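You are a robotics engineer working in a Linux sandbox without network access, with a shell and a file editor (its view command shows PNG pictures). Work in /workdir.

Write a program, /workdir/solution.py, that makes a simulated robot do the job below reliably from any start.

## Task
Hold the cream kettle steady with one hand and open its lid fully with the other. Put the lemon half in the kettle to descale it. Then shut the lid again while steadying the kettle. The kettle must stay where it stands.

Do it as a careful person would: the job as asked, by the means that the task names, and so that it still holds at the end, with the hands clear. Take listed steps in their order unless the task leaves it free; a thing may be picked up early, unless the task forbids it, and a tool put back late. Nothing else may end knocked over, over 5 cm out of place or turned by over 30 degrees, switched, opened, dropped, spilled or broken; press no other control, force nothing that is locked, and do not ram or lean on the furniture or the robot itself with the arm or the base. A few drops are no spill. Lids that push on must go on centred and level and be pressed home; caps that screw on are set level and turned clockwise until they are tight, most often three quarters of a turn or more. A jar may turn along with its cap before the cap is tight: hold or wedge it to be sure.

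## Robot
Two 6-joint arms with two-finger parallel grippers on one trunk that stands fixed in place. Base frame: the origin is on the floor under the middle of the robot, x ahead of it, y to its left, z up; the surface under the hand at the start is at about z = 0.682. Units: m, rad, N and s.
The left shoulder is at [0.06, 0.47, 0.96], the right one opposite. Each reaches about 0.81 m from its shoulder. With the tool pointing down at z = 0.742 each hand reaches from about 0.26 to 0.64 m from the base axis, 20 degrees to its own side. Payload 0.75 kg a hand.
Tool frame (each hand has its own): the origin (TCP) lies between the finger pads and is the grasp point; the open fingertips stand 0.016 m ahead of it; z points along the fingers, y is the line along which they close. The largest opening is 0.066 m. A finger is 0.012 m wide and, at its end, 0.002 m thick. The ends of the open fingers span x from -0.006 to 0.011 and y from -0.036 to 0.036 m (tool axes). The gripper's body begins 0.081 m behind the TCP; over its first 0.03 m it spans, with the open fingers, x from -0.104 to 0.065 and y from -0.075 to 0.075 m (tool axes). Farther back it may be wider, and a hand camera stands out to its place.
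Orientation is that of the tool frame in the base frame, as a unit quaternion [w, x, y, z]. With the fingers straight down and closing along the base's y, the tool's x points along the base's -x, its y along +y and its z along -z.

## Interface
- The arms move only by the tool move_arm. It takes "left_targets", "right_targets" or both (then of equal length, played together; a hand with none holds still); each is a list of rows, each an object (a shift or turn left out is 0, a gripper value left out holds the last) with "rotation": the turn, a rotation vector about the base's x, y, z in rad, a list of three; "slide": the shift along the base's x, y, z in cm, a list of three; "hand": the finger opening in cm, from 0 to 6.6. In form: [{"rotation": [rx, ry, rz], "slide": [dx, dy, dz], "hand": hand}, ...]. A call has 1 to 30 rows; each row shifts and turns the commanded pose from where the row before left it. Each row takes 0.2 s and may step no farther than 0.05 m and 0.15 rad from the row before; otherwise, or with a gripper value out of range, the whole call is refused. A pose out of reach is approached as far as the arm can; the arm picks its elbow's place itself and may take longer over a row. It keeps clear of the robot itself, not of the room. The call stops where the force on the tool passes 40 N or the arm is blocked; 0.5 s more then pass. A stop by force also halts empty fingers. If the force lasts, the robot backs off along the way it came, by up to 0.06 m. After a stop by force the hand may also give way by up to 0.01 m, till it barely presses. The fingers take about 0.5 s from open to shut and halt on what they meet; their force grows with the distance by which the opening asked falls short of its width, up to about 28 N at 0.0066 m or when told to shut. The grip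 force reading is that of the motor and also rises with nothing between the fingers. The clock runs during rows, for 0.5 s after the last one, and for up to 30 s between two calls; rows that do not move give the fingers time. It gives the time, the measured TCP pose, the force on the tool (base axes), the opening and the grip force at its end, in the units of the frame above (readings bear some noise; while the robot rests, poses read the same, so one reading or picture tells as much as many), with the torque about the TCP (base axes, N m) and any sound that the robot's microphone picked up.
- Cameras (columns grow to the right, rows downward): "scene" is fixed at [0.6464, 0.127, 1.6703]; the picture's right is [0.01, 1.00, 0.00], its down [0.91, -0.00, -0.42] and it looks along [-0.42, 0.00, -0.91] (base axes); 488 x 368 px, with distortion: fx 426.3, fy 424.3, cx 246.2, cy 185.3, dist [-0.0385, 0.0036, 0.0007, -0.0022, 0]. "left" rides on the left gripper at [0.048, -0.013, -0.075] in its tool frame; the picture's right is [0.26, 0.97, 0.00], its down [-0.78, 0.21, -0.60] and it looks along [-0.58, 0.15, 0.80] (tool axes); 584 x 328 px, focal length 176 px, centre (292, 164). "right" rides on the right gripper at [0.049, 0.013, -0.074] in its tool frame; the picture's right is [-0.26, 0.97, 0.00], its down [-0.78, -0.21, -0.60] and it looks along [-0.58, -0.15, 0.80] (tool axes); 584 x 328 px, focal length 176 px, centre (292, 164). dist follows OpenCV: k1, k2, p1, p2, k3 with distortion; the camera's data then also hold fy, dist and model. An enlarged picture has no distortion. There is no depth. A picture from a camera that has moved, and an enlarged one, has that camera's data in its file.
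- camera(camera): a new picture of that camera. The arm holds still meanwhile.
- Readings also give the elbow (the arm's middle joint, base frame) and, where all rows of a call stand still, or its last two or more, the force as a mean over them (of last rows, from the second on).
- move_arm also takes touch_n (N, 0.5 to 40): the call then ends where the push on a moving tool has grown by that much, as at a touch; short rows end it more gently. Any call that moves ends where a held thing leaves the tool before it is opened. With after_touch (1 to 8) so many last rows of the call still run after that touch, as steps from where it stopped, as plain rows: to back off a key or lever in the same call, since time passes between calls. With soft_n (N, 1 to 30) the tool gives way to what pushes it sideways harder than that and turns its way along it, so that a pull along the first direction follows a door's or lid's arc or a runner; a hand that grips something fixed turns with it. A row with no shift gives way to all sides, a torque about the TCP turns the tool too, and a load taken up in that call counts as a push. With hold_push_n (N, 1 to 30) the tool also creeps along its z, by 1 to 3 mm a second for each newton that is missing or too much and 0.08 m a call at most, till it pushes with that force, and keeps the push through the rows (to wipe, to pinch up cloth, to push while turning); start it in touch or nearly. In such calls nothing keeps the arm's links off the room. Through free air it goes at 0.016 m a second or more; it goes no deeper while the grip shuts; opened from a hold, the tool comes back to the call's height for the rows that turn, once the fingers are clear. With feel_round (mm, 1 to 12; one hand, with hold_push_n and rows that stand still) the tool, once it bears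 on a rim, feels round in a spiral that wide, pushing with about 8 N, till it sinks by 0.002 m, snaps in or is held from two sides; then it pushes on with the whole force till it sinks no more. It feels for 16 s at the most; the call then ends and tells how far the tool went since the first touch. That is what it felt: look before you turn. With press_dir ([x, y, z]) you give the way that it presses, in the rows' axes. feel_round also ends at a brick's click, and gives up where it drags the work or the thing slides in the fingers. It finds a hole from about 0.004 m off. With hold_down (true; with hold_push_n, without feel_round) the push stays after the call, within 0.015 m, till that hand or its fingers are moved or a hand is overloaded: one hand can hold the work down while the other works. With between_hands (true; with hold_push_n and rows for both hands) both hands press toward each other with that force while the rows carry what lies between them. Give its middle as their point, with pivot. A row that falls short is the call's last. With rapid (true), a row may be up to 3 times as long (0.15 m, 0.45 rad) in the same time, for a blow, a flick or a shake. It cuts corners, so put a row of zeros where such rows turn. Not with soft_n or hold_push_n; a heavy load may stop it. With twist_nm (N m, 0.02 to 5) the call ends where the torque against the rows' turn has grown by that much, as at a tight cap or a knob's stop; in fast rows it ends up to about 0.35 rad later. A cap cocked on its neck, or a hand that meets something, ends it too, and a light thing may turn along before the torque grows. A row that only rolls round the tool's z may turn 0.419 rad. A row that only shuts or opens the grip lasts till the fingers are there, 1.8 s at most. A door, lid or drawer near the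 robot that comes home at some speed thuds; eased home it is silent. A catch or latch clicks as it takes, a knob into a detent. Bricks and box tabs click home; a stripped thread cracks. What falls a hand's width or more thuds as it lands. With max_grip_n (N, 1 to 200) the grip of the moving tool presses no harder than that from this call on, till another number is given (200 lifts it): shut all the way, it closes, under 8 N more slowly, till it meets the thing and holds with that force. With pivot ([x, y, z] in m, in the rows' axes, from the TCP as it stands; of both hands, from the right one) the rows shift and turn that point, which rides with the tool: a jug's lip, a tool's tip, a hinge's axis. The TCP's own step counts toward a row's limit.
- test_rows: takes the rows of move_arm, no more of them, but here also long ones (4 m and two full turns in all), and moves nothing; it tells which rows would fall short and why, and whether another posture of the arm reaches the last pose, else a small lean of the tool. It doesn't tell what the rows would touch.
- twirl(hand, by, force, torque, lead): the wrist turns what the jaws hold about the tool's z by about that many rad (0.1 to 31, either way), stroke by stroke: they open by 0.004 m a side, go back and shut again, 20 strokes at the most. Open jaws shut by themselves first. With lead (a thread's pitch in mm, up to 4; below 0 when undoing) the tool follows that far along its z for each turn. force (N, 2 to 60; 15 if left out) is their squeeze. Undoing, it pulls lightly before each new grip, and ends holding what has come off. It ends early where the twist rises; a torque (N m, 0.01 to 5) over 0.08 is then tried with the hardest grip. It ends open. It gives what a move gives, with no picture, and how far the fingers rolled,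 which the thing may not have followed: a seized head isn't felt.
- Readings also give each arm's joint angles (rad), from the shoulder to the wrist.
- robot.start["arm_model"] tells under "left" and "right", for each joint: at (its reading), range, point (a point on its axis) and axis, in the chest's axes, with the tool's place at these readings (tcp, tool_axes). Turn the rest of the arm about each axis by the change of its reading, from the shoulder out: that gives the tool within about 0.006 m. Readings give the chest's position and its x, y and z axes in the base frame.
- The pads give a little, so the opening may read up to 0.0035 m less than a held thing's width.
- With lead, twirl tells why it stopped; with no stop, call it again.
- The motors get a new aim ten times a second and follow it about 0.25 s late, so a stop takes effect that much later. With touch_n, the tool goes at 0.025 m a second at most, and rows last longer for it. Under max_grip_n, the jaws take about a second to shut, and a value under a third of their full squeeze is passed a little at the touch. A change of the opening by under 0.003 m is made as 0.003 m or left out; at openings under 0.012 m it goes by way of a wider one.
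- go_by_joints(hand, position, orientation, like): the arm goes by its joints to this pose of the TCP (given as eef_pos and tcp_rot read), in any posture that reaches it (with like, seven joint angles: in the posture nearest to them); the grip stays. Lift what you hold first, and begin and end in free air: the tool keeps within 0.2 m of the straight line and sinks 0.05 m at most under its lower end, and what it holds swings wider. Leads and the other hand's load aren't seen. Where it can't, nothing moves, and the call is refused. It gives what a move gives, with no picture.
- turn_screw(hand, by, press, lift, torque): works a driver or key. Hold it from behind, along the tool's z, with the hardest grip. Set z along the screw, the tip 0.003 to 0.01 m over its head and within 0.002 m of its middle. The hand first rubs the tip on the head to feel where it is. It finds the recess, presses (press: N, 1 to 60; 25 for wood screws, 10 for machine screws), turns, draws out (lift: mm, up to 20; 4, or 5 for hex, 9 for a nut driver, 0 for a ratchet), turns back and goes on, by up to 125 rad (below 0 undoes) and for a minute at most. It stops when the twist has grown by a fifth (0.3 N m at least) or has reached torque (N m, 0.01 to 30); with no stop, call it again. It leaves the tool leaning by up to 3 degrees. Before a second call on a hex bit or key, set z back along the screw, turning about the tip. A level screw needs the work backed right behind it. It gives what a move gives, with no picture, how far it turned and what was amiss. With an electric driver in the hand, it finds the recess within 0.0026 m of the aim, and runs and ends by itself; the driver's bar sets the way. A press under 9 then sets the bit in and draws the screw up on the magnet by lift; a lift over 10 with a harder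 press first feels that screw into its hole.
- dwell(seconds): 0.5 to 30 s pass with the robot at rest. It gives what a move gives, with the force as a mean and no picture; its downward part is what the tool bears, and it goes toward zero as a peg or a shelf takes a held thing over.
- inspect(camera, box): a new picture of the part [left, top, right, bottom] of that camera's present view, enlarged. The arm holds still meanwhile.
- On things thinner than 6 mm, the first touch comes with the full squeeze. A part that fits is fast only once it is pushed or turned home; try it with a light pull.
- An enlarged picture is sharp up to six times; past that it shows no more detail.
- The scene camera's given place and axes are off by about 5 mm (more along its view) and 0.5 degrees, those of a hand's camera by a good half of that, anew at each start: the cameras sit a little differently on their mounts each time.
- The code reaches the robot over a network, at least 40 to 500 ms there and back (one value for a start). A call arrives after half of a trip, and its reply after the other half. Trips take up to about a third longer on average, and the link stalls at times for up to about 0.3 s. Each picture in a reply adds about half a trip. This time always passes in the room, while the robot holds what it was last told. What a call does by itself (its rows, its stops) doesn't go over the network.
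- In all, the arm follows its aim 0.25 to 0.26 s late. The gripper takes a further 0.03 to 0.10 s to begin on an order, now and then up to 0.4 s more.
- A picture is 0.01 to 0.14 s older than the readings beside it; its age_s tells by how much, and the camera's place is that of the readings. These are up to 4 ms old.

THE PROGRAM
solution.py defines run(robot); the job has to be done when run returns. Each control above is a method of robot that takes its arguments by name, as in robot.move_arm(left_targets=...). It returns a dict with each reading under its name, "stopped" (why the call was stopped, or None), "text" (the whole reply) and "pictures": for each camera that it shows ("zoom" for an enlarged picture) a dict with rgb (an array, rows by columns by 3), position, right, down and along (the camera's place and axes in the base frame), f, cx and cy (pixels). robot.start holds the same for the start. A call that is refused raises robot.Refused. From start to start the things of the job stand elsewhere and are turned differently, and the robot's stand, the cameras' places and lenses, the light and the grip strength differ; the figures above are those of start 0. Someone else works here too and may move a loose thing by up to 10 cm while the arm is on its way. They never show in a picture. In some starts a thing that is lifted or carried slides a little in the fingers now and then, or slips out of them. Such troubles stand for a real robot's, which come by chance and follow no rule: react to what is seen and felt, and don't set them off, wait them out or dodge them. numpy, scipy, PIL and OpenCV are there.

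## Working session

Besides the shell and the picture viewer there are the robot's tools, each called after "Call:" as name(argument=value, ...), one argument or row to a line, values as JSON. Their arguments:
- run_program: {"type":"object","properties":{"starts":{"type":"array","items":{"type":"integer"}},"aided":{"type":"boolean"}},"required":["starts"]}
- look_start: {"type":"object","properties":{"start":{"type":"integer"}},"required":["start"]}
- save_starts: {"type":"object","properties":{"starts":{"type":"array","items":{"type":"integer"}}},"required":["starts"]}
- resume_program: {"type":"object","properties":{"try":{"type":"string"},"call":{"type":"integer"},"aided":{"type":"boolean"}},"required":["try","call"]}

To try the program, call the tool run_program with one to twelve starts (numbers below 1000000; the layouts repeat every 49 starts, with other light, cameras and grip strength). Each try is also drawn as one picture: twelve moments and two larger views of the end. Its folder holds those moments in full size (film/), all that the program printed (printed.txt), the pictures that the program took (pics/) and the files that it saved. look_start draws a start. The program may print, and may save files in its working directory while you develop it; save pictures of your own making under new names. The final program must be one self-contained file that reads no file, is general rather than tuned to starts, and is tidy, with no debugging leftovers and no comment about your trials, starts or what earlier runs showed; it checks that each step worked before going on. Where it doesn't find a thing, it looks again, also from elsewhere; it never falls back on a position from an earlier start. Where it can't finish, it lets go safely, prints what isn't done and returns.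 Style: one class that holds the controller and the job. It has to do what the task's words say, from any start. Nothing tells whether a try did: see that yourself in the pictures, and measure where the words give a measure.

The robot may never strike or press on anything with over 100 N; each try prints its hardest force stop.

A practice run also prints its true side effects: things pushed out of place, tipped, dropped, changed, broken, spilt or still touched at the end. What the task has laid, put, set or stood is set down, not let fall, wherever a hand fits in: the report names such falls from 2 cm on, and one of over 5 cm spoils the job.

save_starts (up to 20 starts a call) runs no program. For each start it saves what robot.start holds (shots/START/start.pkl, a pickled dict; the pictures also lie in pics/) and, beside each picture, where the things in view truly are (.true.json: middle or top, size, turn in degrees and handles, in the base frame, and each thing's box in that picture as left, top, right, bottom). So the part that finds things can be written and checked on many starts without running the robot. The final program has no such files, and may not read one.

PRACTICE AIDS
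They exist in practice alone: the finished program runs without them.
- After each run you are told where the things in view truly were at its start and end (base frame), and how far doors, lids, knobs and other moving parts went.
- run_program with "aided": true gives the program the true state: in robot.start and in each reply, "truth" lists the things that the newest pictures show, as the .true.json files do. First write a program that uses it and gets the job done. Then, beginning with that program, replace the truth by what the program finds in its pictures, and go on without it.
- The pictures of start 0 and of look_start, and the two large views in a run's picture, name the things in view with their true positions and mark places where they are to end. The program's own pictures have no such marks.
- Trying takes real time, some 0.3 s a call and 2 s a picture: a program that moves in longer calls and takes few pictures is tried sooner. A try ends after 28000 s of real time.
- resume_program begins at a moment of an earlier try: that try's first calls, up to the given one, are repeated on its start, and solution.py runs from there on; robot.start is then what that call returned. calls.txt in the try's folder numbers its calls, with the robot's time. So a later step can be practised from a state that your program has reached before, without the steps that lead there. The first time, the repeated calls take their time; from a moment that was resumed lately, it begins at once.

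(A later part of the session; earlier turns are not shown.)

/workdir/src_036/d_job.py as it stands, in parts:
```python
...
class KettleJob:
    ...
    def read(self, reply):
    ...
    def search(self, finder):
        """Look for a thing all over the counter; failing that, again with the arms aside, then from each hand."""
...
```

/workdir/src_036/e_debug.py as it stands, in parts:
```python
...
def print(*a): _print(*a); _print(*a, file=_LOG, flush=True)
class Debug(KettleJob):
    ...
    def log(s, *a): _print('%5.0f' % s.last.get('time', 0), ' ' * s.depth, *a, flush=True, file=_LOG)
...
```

View /workdir/runs/036_start82/film.png

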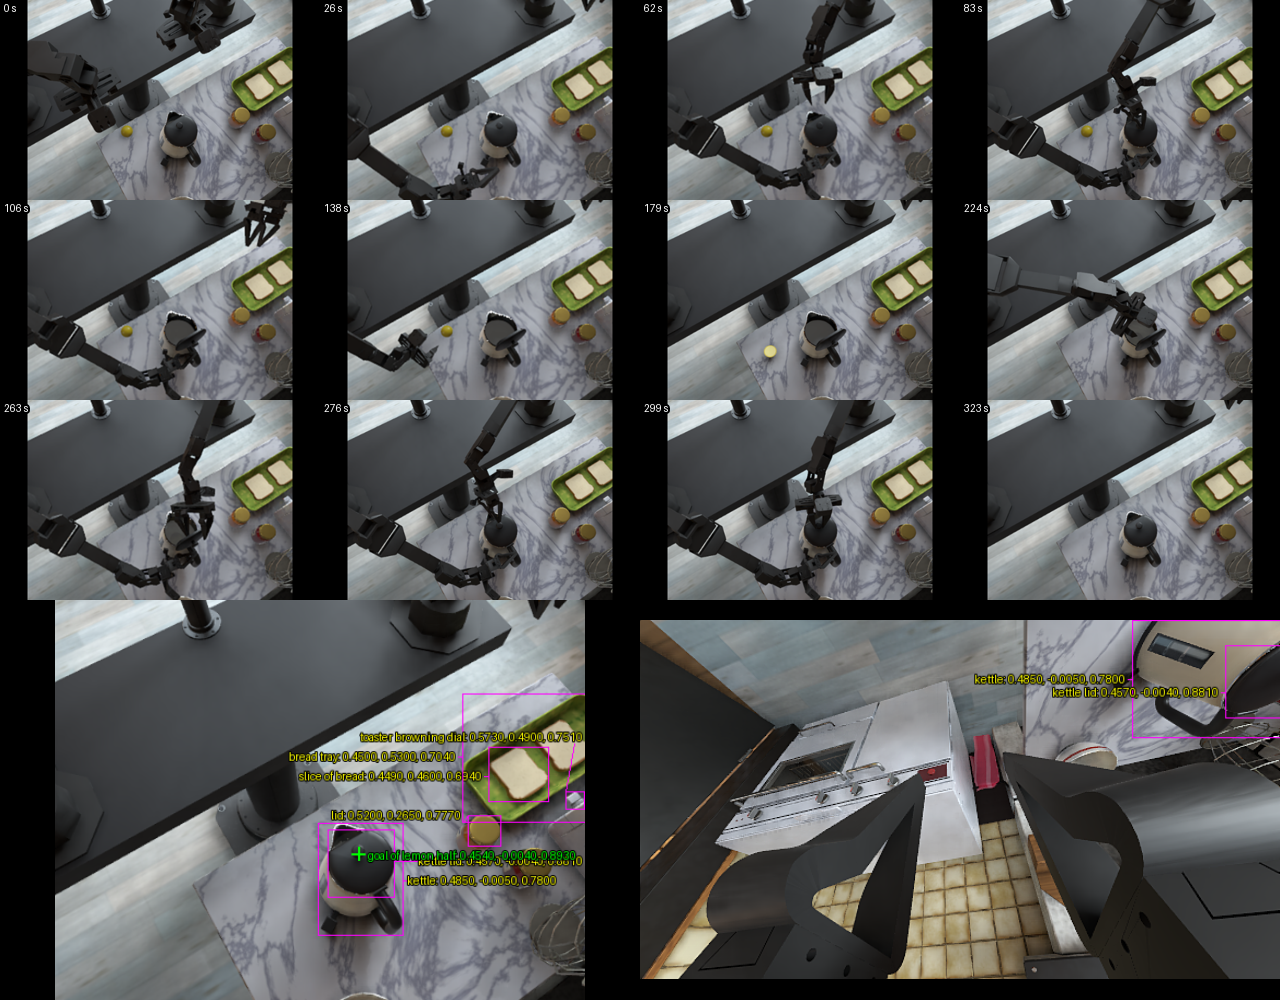

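```bash
cd /workdir; sed -n '/> hold_kettle/,/after open_lid/p' runs/036_start58/log.txt | head -75 | cut -c1-210; sed -n '/> lower_with_fingers/,/after lower_with/p' runs/036_start58/log.txt | cut -c1-170
```

```text
   10   > hold_kettle
   10    plan right 4.9 {'at': 16.0, 'azimuth': 307.5, 'elevation': 12.0, 'flip': 1.0, 'roll': 0.0, 'shy': -0.003}
   19    gap r 0.044 -> 0.0441 0.2
   27    see 9 right 0.43 n236 s4 ok lw0.45 K [0.548 0.161 4.947] lid 0.1 L [0. 0. 0. 0. 0.] [ 18.   5. -12. -38. -31.   8.]
   30    move r err [-0.3  1.4  1.3] calls 1 F19 strain 1.4
   30    see 10 right 0.38 n239 s3 ok lw0.35 K [0.547 0.159 4.946] lid -0.4 L [0. 0. 0. 0. 0.] [ 16.   1. -11. -50. -39.   9.]
   33    move r err [-0.5  0.5 -1.1] calls 1 F22 strain 0.0
   34    gap r 0.0 -> 0.0217 32.5
   37    lean r [-1.5  0.  -5. ] moved [ 0.2  0.  -1.3] F13 gap 0.0217
   37   TRUE after hold_kettle K [0.555, 0.128] -77.0 tilt 0 lid -0.0 L [0.445, -0.123, 0.695] tilt 0
   37   > grip_knob
   37    knob {'azimuth': 3.35, 'elevation': 0.96, 'follow': 0.0, 'flip': 1.0, 'sweep': 0.2}
   38    gap l 0.048 -> 0.0481 0.1
   42    see 11 left 0.48 n121 s3 ok lw0.39 K [0.548 0.158 4.934] lid -0.4 L [0. 0. 0. 0. 0.] [ 11.  -8.   2. -31.  -8. -50.]
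   44    move l err [-1.5 -1.   0.1] calls 1 F19 strain 2.3
   44    see 12 left 0.46 n91 s2 ok lw0.37 K [0.547 0.159 4.933] lid -0.2 L [0. 0. 0. 0. 0.] [ 11. -11.  -1. -18.   5. -69.]
   47    move l err [-0.5 -0.4  0.9] calls 1 F19 strain 1.9
   48    gap l 0.0 -> 0.0226 33.0
   48   TRUE after grip_knob K [0.556, 0.129] -77.0 tilt 0 lid -0.0 L [0.445, -0.123, 0.695] tilt 0
   48   > free_catch
   50    lean l [0.3 0.  3. ] moved [ 0.4 -0.2  0.3] F15 gap 0.0226
   52    lean l [0.6 0.  6. ] moved [0.7 0.3 0.9] F21 gap 0.0226
   53    lean r [-2.4  0.  -7.4] moved [ 0.1 -0.5 -3.1] F15 gap 0.0215
   54    lean l [0.9 0.  9. ] moved [10.6 -0.2 21.5] F16 gap 0.0226
   55    lean r [-1.5  0.  -5. ] moved [-0.1 -0.4 -3. ] F16 gap 0.0215
   55   TRUE after free_catch K [0.556, 0.129] -77.0 tilt 0 lid 19.7 L [0.445, -0.123, 0.695] tilt 0
   57   follow l err [-0.3  0.9  2.2] F7 strain [-0.1 -0.2 -2.3]
   57   TRUE  K [0.556, 0.129] -78.0 tilt 0 lid 3.6 L [0.445, -0.123, 0.695] tilt 0
   60   gap l 0.044 -> 0.0435 0.1
   62   move l err [ 0.4  1.4 -0.8] calls 1 F21 strain 0.7
   62   > get_under_lid
   62    plan left 3.5 {'pitch': 46.0, 'skew': 12.0, 'last_pitch': 54.0, 'veer': 15.0, 'roll': 30.0, 'lever': 0.055, 'gap': 0.042, 'flip': -1.0}
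   64    gap l 0.066 -> 0.0655 0.1
   66    see 13 left 0.48 n174 s6 ok lw0.39 K [0.547 0.159 4.928] lid 1.7 L [0. 0. 0. 0. 0.] [ 14. -11.   7. -36. -11. -47.]
   69    move l err [0.  0.2 0.5] calls 1 F16 strain 0.5
   69    see 14 left 0.47 n150 s4 ok lw0.38 K [0.548 0.158 4.925] lid 0.9 L [0. 0. 0. 0. 0.] [ 16.  -8.  11. -44. -15. -39.]
   71    move l err [-0.4  0.7  0.4] calls 1 F17 strain 1.1
   71    see 15 left 0.51 n129 s1 ok lw0.37 K [0.548 0.158 4.925] lid 0.6 L [0. 0. 0. 0. 0.] [ 16.  -7.  12. -47. -17. -38.]
   73    move l err [ 0.2  0.2 -0.2] calls 1 F17 strain 0.2
   75    follow l err [-0.2 -0.4 -0.2] F17 strain [0.9 0.3 0.2]
   75    TRUE  K [0.556, 0.129] -78.0 tilt 0 lid 2.9 L [0.445, -0.123, 0.695] tilt 0
   75   TRUE after get_under_lid K [0.556, 0.129] -78.0 tilt 0 lid 2.9 L [0.445, -0.123, 0.695] tilt 0
   75   > lift_with_finger
   77    follow l err [-1.9  0.3 -1.7] F21 strain [ 1.6 -1.   0.6]
   77    TRUE  K [0.556, 0.129] -78.0 tilt 0 lid 4.4 L [0.445, -0.123, 0.695] tilt 0
   79    follow l err [-0.9  0.7 -1. ] F9 strain [ 0.7 -0.2  0.9]
   79    TRUE  K [0.556, 0.129] -78.0 tilt 0 lid 16.5 L [0.445, -0.123, 0.695] tilt 0
   82    follow l err [-0.6  0.1 -1.2] F9 strain [0.9 0.3 1.8]
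   82    TRUE  K [0.556, 0.129] -78.0 tilt 0 lid 28.0 L [0.445, -0.123, 0.695] tilt 0
   85    follow l err [-4.3  3.1 -0. ] F21 strain [ 3.8 -2.9 -0.2]
   85    TRUE  K [0.557, 0.128] -78.0 tilt 0 lid 36.7 L [0.445, -0.123, 0.695] tilt 0
   87    follow l err [-9.  11.1 11.5] F28 strain [  9.2 -10.1 -10.4]
   87    TRUE  K [0.56, 0.124] -78.0 tilt 4 lid 40.7 L [0.445, -0.123, 0.695] tilt 0
   91    follow l err [-0.1 -1.6  0.2] F22 strain [-0.4  0.4 -1. ]
   91    TRUE  K [0.557, 0.128] -78.0 tilt 0 lid 65.6 L [0.445, -0.123, 0.695] tilt 0
   94    follow l err [-1.9  2.4  0.6] F24 strain [ 1.8 -2.2  0. ]
   94    TRUE  K [0.557, 0.128] -78.0 tilt 0 lid 82.0 L [0.445, -0.123, 0.695] tilt 0
   97    move l err [-1.  -0.6 -0.6] calls 1 F21 strain 0.2
   97   TRUE after lift_with_finger K [0.557, 0.128] -78.0 tilt 0 lid 81.9 L [0.445, -0.123, 0.695] tilt 0
  101   see 16 scene 0.46 n267 s1 ok lw0.28 K [0.549 0.158 4.923] lid 81.5 L [0. 0. 0. 0. 0.] 
  101  TRUE after open_lid K [0.557, 0.128] -78.0 tilt 0 lid 81.9 L [0.445, -0.123, 0.695] tilt 0
  222   > hold_kettle
  222    plan right 4.9 {'at': 16.0, 'azimuth': 307.5, 'elevation': 12.0, 'flip': 1.0, 'roll': 0.0, 'shy': -0.003}
  224    gap r 0.044 -> 0.0438 0.0
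  232    see 34 right 0.47 n234 s2 ok lw0.49 K [0.55  0.157 4.933] lid 82.1 L [ 0.357 -0.044  0.181  0.043  1.   ] [  7.   2.  -7. -66. -26.  20.]
  235    move r err [-0.2 -0.5  0.4] calls 1 F18 strain 2.3
  235    see 35 right 0.41 n226 s1 ok lw0.43 K [0.55  0.157 4.932] lid 82.1 L [ 0.357 -0.044  0.182  0.043  1.   ] [  9.   4.  -6. -61. -21.  16.]
  238    move r err [0.2 0.  1.5] calls 1 F22 strain 1.5
  240    gap r 0.0 -> 0.0223 33.0
  242    lean r [-1.5  0.  -5. ] moved [-0.2  0.1 -0.2] F13 gap 0.0223
  242   TRUE after hold_kettle K [0.557, 0.128] -78.0 tilt 0 lid 81.8 L [0.545, 0.173, 0.709] tilt 180
  242   see 36 scene 0.48 n273 s0 ok lw0.32 K [0.55  0.157 4.935] lid 81.4 L [ 0.357 -0.044  0.182  0.043  1.   ] 
  242   > lower_with_fingers
  242    knob {'azimuth': 3.35, 'elevation': 0.96, 'follow': 0.0, 'flip': 1.0, 'sweep': 0.2}
  245    gap l 0.066 -> 0.0661 0.2
  242   > lower_with_fingers
  242    knob {'azimuth': 3.35, 'elevation': 0.96, 'follow': 0.0, 'flip': 1.0, 'sweep': 0.2}
  245    gap l 0.066 -> 0.0661 0.2
  249    see 37 left 0.38 n172 s4 ok lw0.29 K [0.55  0.157 4.934] lid 82.0 L [ 0.357 -0.044  0.181  0.042  1.   ] [ 11. -26.  21. -36. -13. -39.]
  252    move l err [1.1 0.5 0.2] calls 1 F20 strain 0.9
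  252    see 38 left 0.42 n160 s7 ok lw0.29 K [0.551 0.157 4.932] lid 82.1 L [ 0.357 -0.045  0.179  0.041  1.   ] [ 12. -20.  23. -32. -26. -42.]
  254    move l err [0.1 0.9 2.1] calls 1 F20 strain 1.9
  255    gap l 0.042 -> 0.042 0.5
  259    follow l err [ 3.6 -3.3  3.2] F19 strain [-3.4  2.3 -1.5]
  259    TRUE  K [0.558, 0.128] -78.0 tilt 0 lid 67.0
  261    gap l 0.066 -> 0.0661 0.0
  265    follow l err [-0.7  0.7 -0.1] F6 strain [ 0.1 -1.5 -1.2]
  265    TRUE  K [0.558, 0.128] -78.0 tilt 0 lid 10.8
  268    follow l err [-0.4  0.9 -1.5] F21 strain [ 0.2 -0.7  1.5]
  268    TRUE  K [0.558, 0.128] -78.0 tilt 0 lid 2.9
  272    move l err [ 0.2  0.3 -1.9] calls 1 F19 strain 1.4
  272    see 39 scene 0.53 n258 s1 ok lw0.61 K [0.551 0.157 4.924] lid 3.2 L [ 0.357 -0.045  0.179  0.041  1.   ] 
  272   TRUE after lower_with_fingers K [0.558, 0.128] -78.0 tilt 0 lid 2.9
```

```bash
cd /workdir; python - <<'EOF'
import glob,re,numpy as np
for f in sorted(glob.glob('runs/03[156]_start*/log.txt')+glob.glob('runs/029_start*/log.txt')):
    L=open(f).read().splitlines()
    for i,l in enumerate(L):
        if '> lift_with_finger' in l:
            plan=[m for m in L[:i] if "'pitch'" in m][-1]; p=eval(plan[plan.index('{'):])
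            o=[];ends=iter([0,12,24,35,46,65,83])
            for k,m in enumerate(L[i+1:i+16]):
                if 'follow' in m:
                    s=np.array(re.search(r'strain \[(.*)\]',m)[1].split(),float); e=np.radians(next(ends))
                    lid=re.search(r'lid ([\d.]+)',L[i+2+k])
                    o.append('%4.1f/%4.1f %2.0f'%(s@[np.cos(e),0,-np.sin(e)],np.linalg.norm(s),float(lid[1]) if lid else -1))
            print(f.split('/')[1].ljust(12),'p%d sk%3d lp%d v%3d r%3d lv%2.0f f%2d'%(p['pitch'],p['skew'],p['last_pitch'],p['veer'],p['roll'],p['lever']*1e3,p['flip']),' | '.join(o[1:]))
EOF
```

```text
029_start13  p38 sk 12 lp42 v 15 r 30 lv55 f-1  0.0/ 0.1 18 |  0.5/ 0.7 29 |  0.0/ 0.6 42 |  0.1/ 0.4 51 |  0.1/ 0.4 72 | -0.3/ 5.4 82
029_start17  p38 sk 12 lp42 v  0 r  0 lv55 f 1  0.2/ 0.5 15 | -0.3/ 0.7 26 |  0.3/ 0.4 35 | -0.1/ 0.1 46 |  0.0/ 0.0 66 |  0.4/ 0.6 82
029_start23  p46 sk-12 lp15 v-15 r-60 lv55 f 1 -0.2/ 1.0 17 |  0.3/ 0.9 28 |  0.2/ 1.1 40 | -0.4/ 0.9 52 | -0.4/ 1.0 69 | -1.3/ 1.7 82
029_start28  p38 sk 12 lp42 v  0 r  0 lv55 f 1 -0.2/ 0.3 16 | -0.1/ 0.5 27 |  0.4/ 0.5 36 | -0.1/ 0.5 47 |  0.5/ 0.5 65 |  0.1/ 0.4 82
029_start46  p38 sk  0 lp42 v 15 r  0 lv55 f-1  0.5/ 0.8 16 | -0.1/ 0.8 26 |  0.2/ 0.2 37 |  0.3/ 0.4 47 | -0.5/ 0.7 71 | -1.2/ 2.5 82
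029_start9   p38 sk 12 lp42 v  0 r  0 lv55 f 1 -0.0/ 2.0 15 | -0.7/ 1.7 26 |  0.0/ 0.8 36 |  0.4/ 0.8 46 |  0.2/ 0.2 65 | -0.8/ 1.5 82
031_start13  p38 sk 12 lp42 v 15 r 30 lv55 f-1  0.3/ 0.6 18 |  0.0/ 0.0 28 |  0.1/ 0.2 40 |  0.1/ 0.4 51 |  0.0/ 0.0 71 | -0.1/ 3.3 82
031_start17  p38 sk 12 lp42 v  0 r  0 lv55 f 1  0.0/ 1.3 15 | -0.9/ 1.5 26 | -0.2/ 0.4 36 |  0.0/ 0.3 46 |  0.0/ 0.0 67 | -0.7/ 1.3 82
031_start30  p38 sk-12 lp42 v-15 r  0 lv55 f 1  0.1/ 1.9 16 | -0.6/ 1.2 27 |  0.6/ 1.2 37 |  0.7/ 1.4 48 |  1.0/ 1.2 66 | -0.2/ 2.4 82
031_start31  p38 sk-12 lp42 v  0 r  0 lv55 f-1 -0.1/ 0.6 15 | -0.3/ 0.8 26 | -0.3/ 0.3 36 | -0.0/ 0.9 45 | -0.0/ 0.5 65 |  0.1/ 1.1 82
031_start33  p38 sk-12 lp42 v-15 r  0 lv55 f 1  0.8/ 3.4 14 | -0.5/ 1.9 24 |  0.0/ 0.8 34 |  0.4/ 1.5 43 | -1.5/ 2.1 64 | -0.6/ 2.5 82
031_start39  p38 sk 24 lp15 v 15 r 60 lv55 f 1  0.1/ 2.7 14 |  0.1/ 1.6 25 |  0.8/ 1.9 38 | -0.0/ 0.6 47 |  0.9/ 1.0 67 | -0.4/ 2.9 82
031_start9   p38 sk 12 lp42 v  0 r  0 lv55 f 1 -0.3/ 1.2 15 |  0.0/ 0.7 26 |  0.2/ 0.4 36 |  0.9/ 1.0 46 | -0.1/ 0.3 65 | -0.6/ 1.4 82
035_start41  p38 sk-12 lp42 v-15 r-30 lv55 f-1 -0.3/ 2.3 14 | -0.2/ 2.0 25 | -0.4/ 0.9 36 |  0.5/ 1.1 49 |  0.2/ 0.4 68 |  0.3/ 3.1 82
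035_start45  p46 sk 12 lp42 v 15 r 30 lv55 f 1  0.6/ 1.3 15 | -0.7/ 3.1 27 |  0.1/ 0.6 37 |  0.3/ 0.7 48 | -0.4/ 0.9 66 |  0.4/ 0.9 82
035_start47  p38 sk-24 lp54 v-15 r-30 lv55 f-1 -0.2/ 2.3 15 |  0.2/ 0.3 27 |  0.0/ 0.7 37 |  0.3/ 0.5 47 |  1.3/ 1.4 66 |  1.1/ 1.1 82
036_start53  p38 sk 24 lp54 v 15 r 30 lv55 f 1  0.5/ 1.0 14 | -0.2/ 0.3 25 |  0.2/ 0.8 36 |  0.1/ 0.3 46 | -0.4/ 0.7 65 | -0.6/ 0.6 82
036_start54  p38 sk  0 lp42 v-15 r-30 lv55 f-1  0.1/ 0.8 16 |  0.0/ 0.2 28 |  1.2/ 1.3 38 | -0.2/ 1.5 51 |  0.0/ 0.8 70 | -0.0/ 5.2 82
036_start58  p46 sk 12 lp54 v 15 r 30 lv55 f-1  0.5/ 1.2 16 |  0.1/ 2.0 28 |  3.2/ 4.8 37 | 13.9/17.2 41 |  0.7/ 1.1 66 |  0.2/ 2.8 82
036_start66  p38 sk 12 lp42 v  0 r  0 lv55 f 1 -0.2/ 1.3 15 |  0.3/ 2.4 26 | -0.1/ 0.6 35 |  0.2/ 0.7 46 |  0.0/ 0.0 66 |  0.0/ 0.3 82
036_start76  p38 sk 24 lp54 v 15 r 30 lv55 f 1  0.2/ 1.8 14 |  0.4/ 1.6 25 | -0.1/ 2.9 35 | -0.1/ 0.8 45 | -0.4/ 0.9 64 | -1.0/ 1.3 82
036_start77  p38 sk-24 lp54 v-15 r-30 lv55 f-1  0.0/ 0.1 15 | -0.3/ 0.5 26 | -0.1/ 1.3 36 |  0.4/ 1.4 45 |  0.5/ 0.5 64 | -0.4/ 0.9 82
036_start79  p46 sk-12 lp42 v-15 r-30 lv55 f 1  0.8/ 1.6 14 | -0.0/ 2.7 26 |  2.9/ 3.9 36 |  0.1/ 1.2 42 |  0.8/ 0.9 59 | -0.2/ 1.3 76
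036_start80  p38 sk-12 lp42 v  0 r  0 lv55 f-1 -0.0/ 1.0 15 | -0.0/ 0.3 26 | -0.1/ 0.5 35 |  0.0/ 0.0 44 | -0.0/ 0.1 63 |  0.3/ 0.4 82
036_start82  p38 sk  0 lp30 v-15 r-30 lv55 f-1  0.8/ 1.1 14 | -0.0/ 1.7 25 |  0.1/ 1.4 35 |  0.7/ 0.9 46 | -0.1/ 0.6 66 | -0.2/ 0.7 82
036_start95  p38 sk  0 lp54 v 15 r 30 lv55 f-1 -0.1/ 0.4 18 |  0.0/ 0.2 29 |  1.3/ 1.6 40 |  0.0/ 0.0 52 |  0.0/ 0.1 69 | -0.0/ 1.8 82
036_start96  p38 sk-24 lp54 v-15 r-30 lv55 f-1  1.1/ 3.6 12 |  0.4/ 1.5 25 |  0.5/ 0.7 36 |  0.5/ 1.4 44 | -0.2/ 1.3 62 |  1.9/ 2.0 82
```

```bash
cd /workdir; cat dev/plans.py; sed -n '/> lift_with_finger/,/after open_lid/p' runs/036_start79/log.txt | cut -c1-150
```

```text
from off import *
def g(p):
    if p is None: return '-'
    d=np.linalg.norm(forward(p.hand,p.joints)[3]-SHOULDER[p.hand],axis=1).max()
    return p.hand[0].upper()+'%.1f['%p.cost+','.join(f'{np.degrees(v):.0f}' if k in('azimuth','elevation','pitch','skew','last_pitch','veer','roll') else f'{v*1000:.0f}' if k in('lever','aside','gap','height','ahead','shy') else f'{v:g}' for k,v in p.grip.items() if k!='sweep')+']%.0f'%(d*1000)
L=sorted(range(49),key=lambda s:layout(s)[0][2]) if len(sys.argv)<2 else map(int,sys.argv[1:])
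for s in L:
    k,l=layout(s);t=time.time();P=plan_lid(k);t=time.time()-t;o=f'{s} {np.degrees(k[2]):.0f} '
    if P: o+=f'{P.cost:.1f} H {g(P.hold)} K {g(P.knob)} F {g(P.fork)}'
    print(o.replace('inf','-'),flush=True)
   61   > lift_with_finger
   63    follow r err [-2.3 -1.1 -1.9] F22 strain [1.9 2.  0.5]
   63    TRUE  K [0.35, 0.117] 97.0 tilt 0 lid 3.0 L [0.341, -0.104, 0.695] tilt 0
   64    follow r err [-1.3 -0.5 -1.1] F9 strain [1.  1.1 0.7]
   64    TRUE  K [0.35, 0.117] 97.0 tilt 0 lid 14.4 L [0.341, -0.104, 0.695] tilt 0
   66    follow r err [-0.1 -0.7 -0.5] F8 strain [ 1.1 -0.1  2.5]
   66    TRUE  K [0.35, 0.117] 97.0 tilt 0 lid 26.5 L [0.341, -0.104, 0.695] tilt 0
   68    follow r err [-1.1 -1.3  3.6] F21 strain [ 1.   1.2 -3.6]
   68    TRUE  K [0.35, 0.118] 97.0 tilt 1 lid 35.9 L [0.341, -0.104, 0.695] tilt 0
   70    follow r err [-0.1  0.   1.2] F21 strain [ 0.7 -0.9  0.5]
   70    TRUE  K [0.351, 0.119] 98.0 tilt 1 lid 42.5 L [0.341, -0.104, 0.695] tilt 0
   72    follow r err [-0.5 -0.3  0.7] F22 strain [ 0.6  0.2 -0.6]
   72    TRUE  K [0.351, 0.119] 98.0 tilt 1 lid 59.4 L [0.341, -0.104, 0.695] tilt 0
   74    follow r err [-0.8  1.2 -0.5] F23 strain [ 1.2 -0.4  0.3]
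   74    TRUE  K [0.351, 0.118] 98.0 tilt 1 lid 75.9 L [0.341, -0.104, 0.695] tilt 0
   77    move r err [0.2 0.3 0.8] calls 1 F20 strain 2.3
   77   TRUE after lift_with_finger K [0.351, 0.118] 97.0 tilt 1 lid 81.9 L [0.341, -0.104, 0.695] tilt 0
   81   see 16 scene 0.52 n290 s2 ok lw0.50 K [0.355 0.088 1.693] lid 82.5 L [0. 0. 0. 0. 0.] 
   81  TRUE after open_lid K [0.351, 0.118] 97.0 tilt 1 lid 81.9 L [0.341, -0.104, 0.695] tilt 0
```

```bash
cd /workdir; ls; wc -l src/*.py; cat build.sh
```

```text
build.sh
dev
log.txt
pics
runs
shots
solution.py
src
src_019
src_023
src_028
src_029
src_031
src_035
src_036
start0
  250 src/a_geometry.py
  397 src/b_planner.py
  360 src/c_vision.py
  693 src/d_job.py
   73 src/e_debug.py
 1773 total
#!/bin/bash
cd /workdir
cat src/a_geometry.py src/b_planner.py src/c_vision.py src/d_job.py > solution.py
[ "$1" = final ] || cat src/e_debug.py >> solution.py
python -c "import solution"
```

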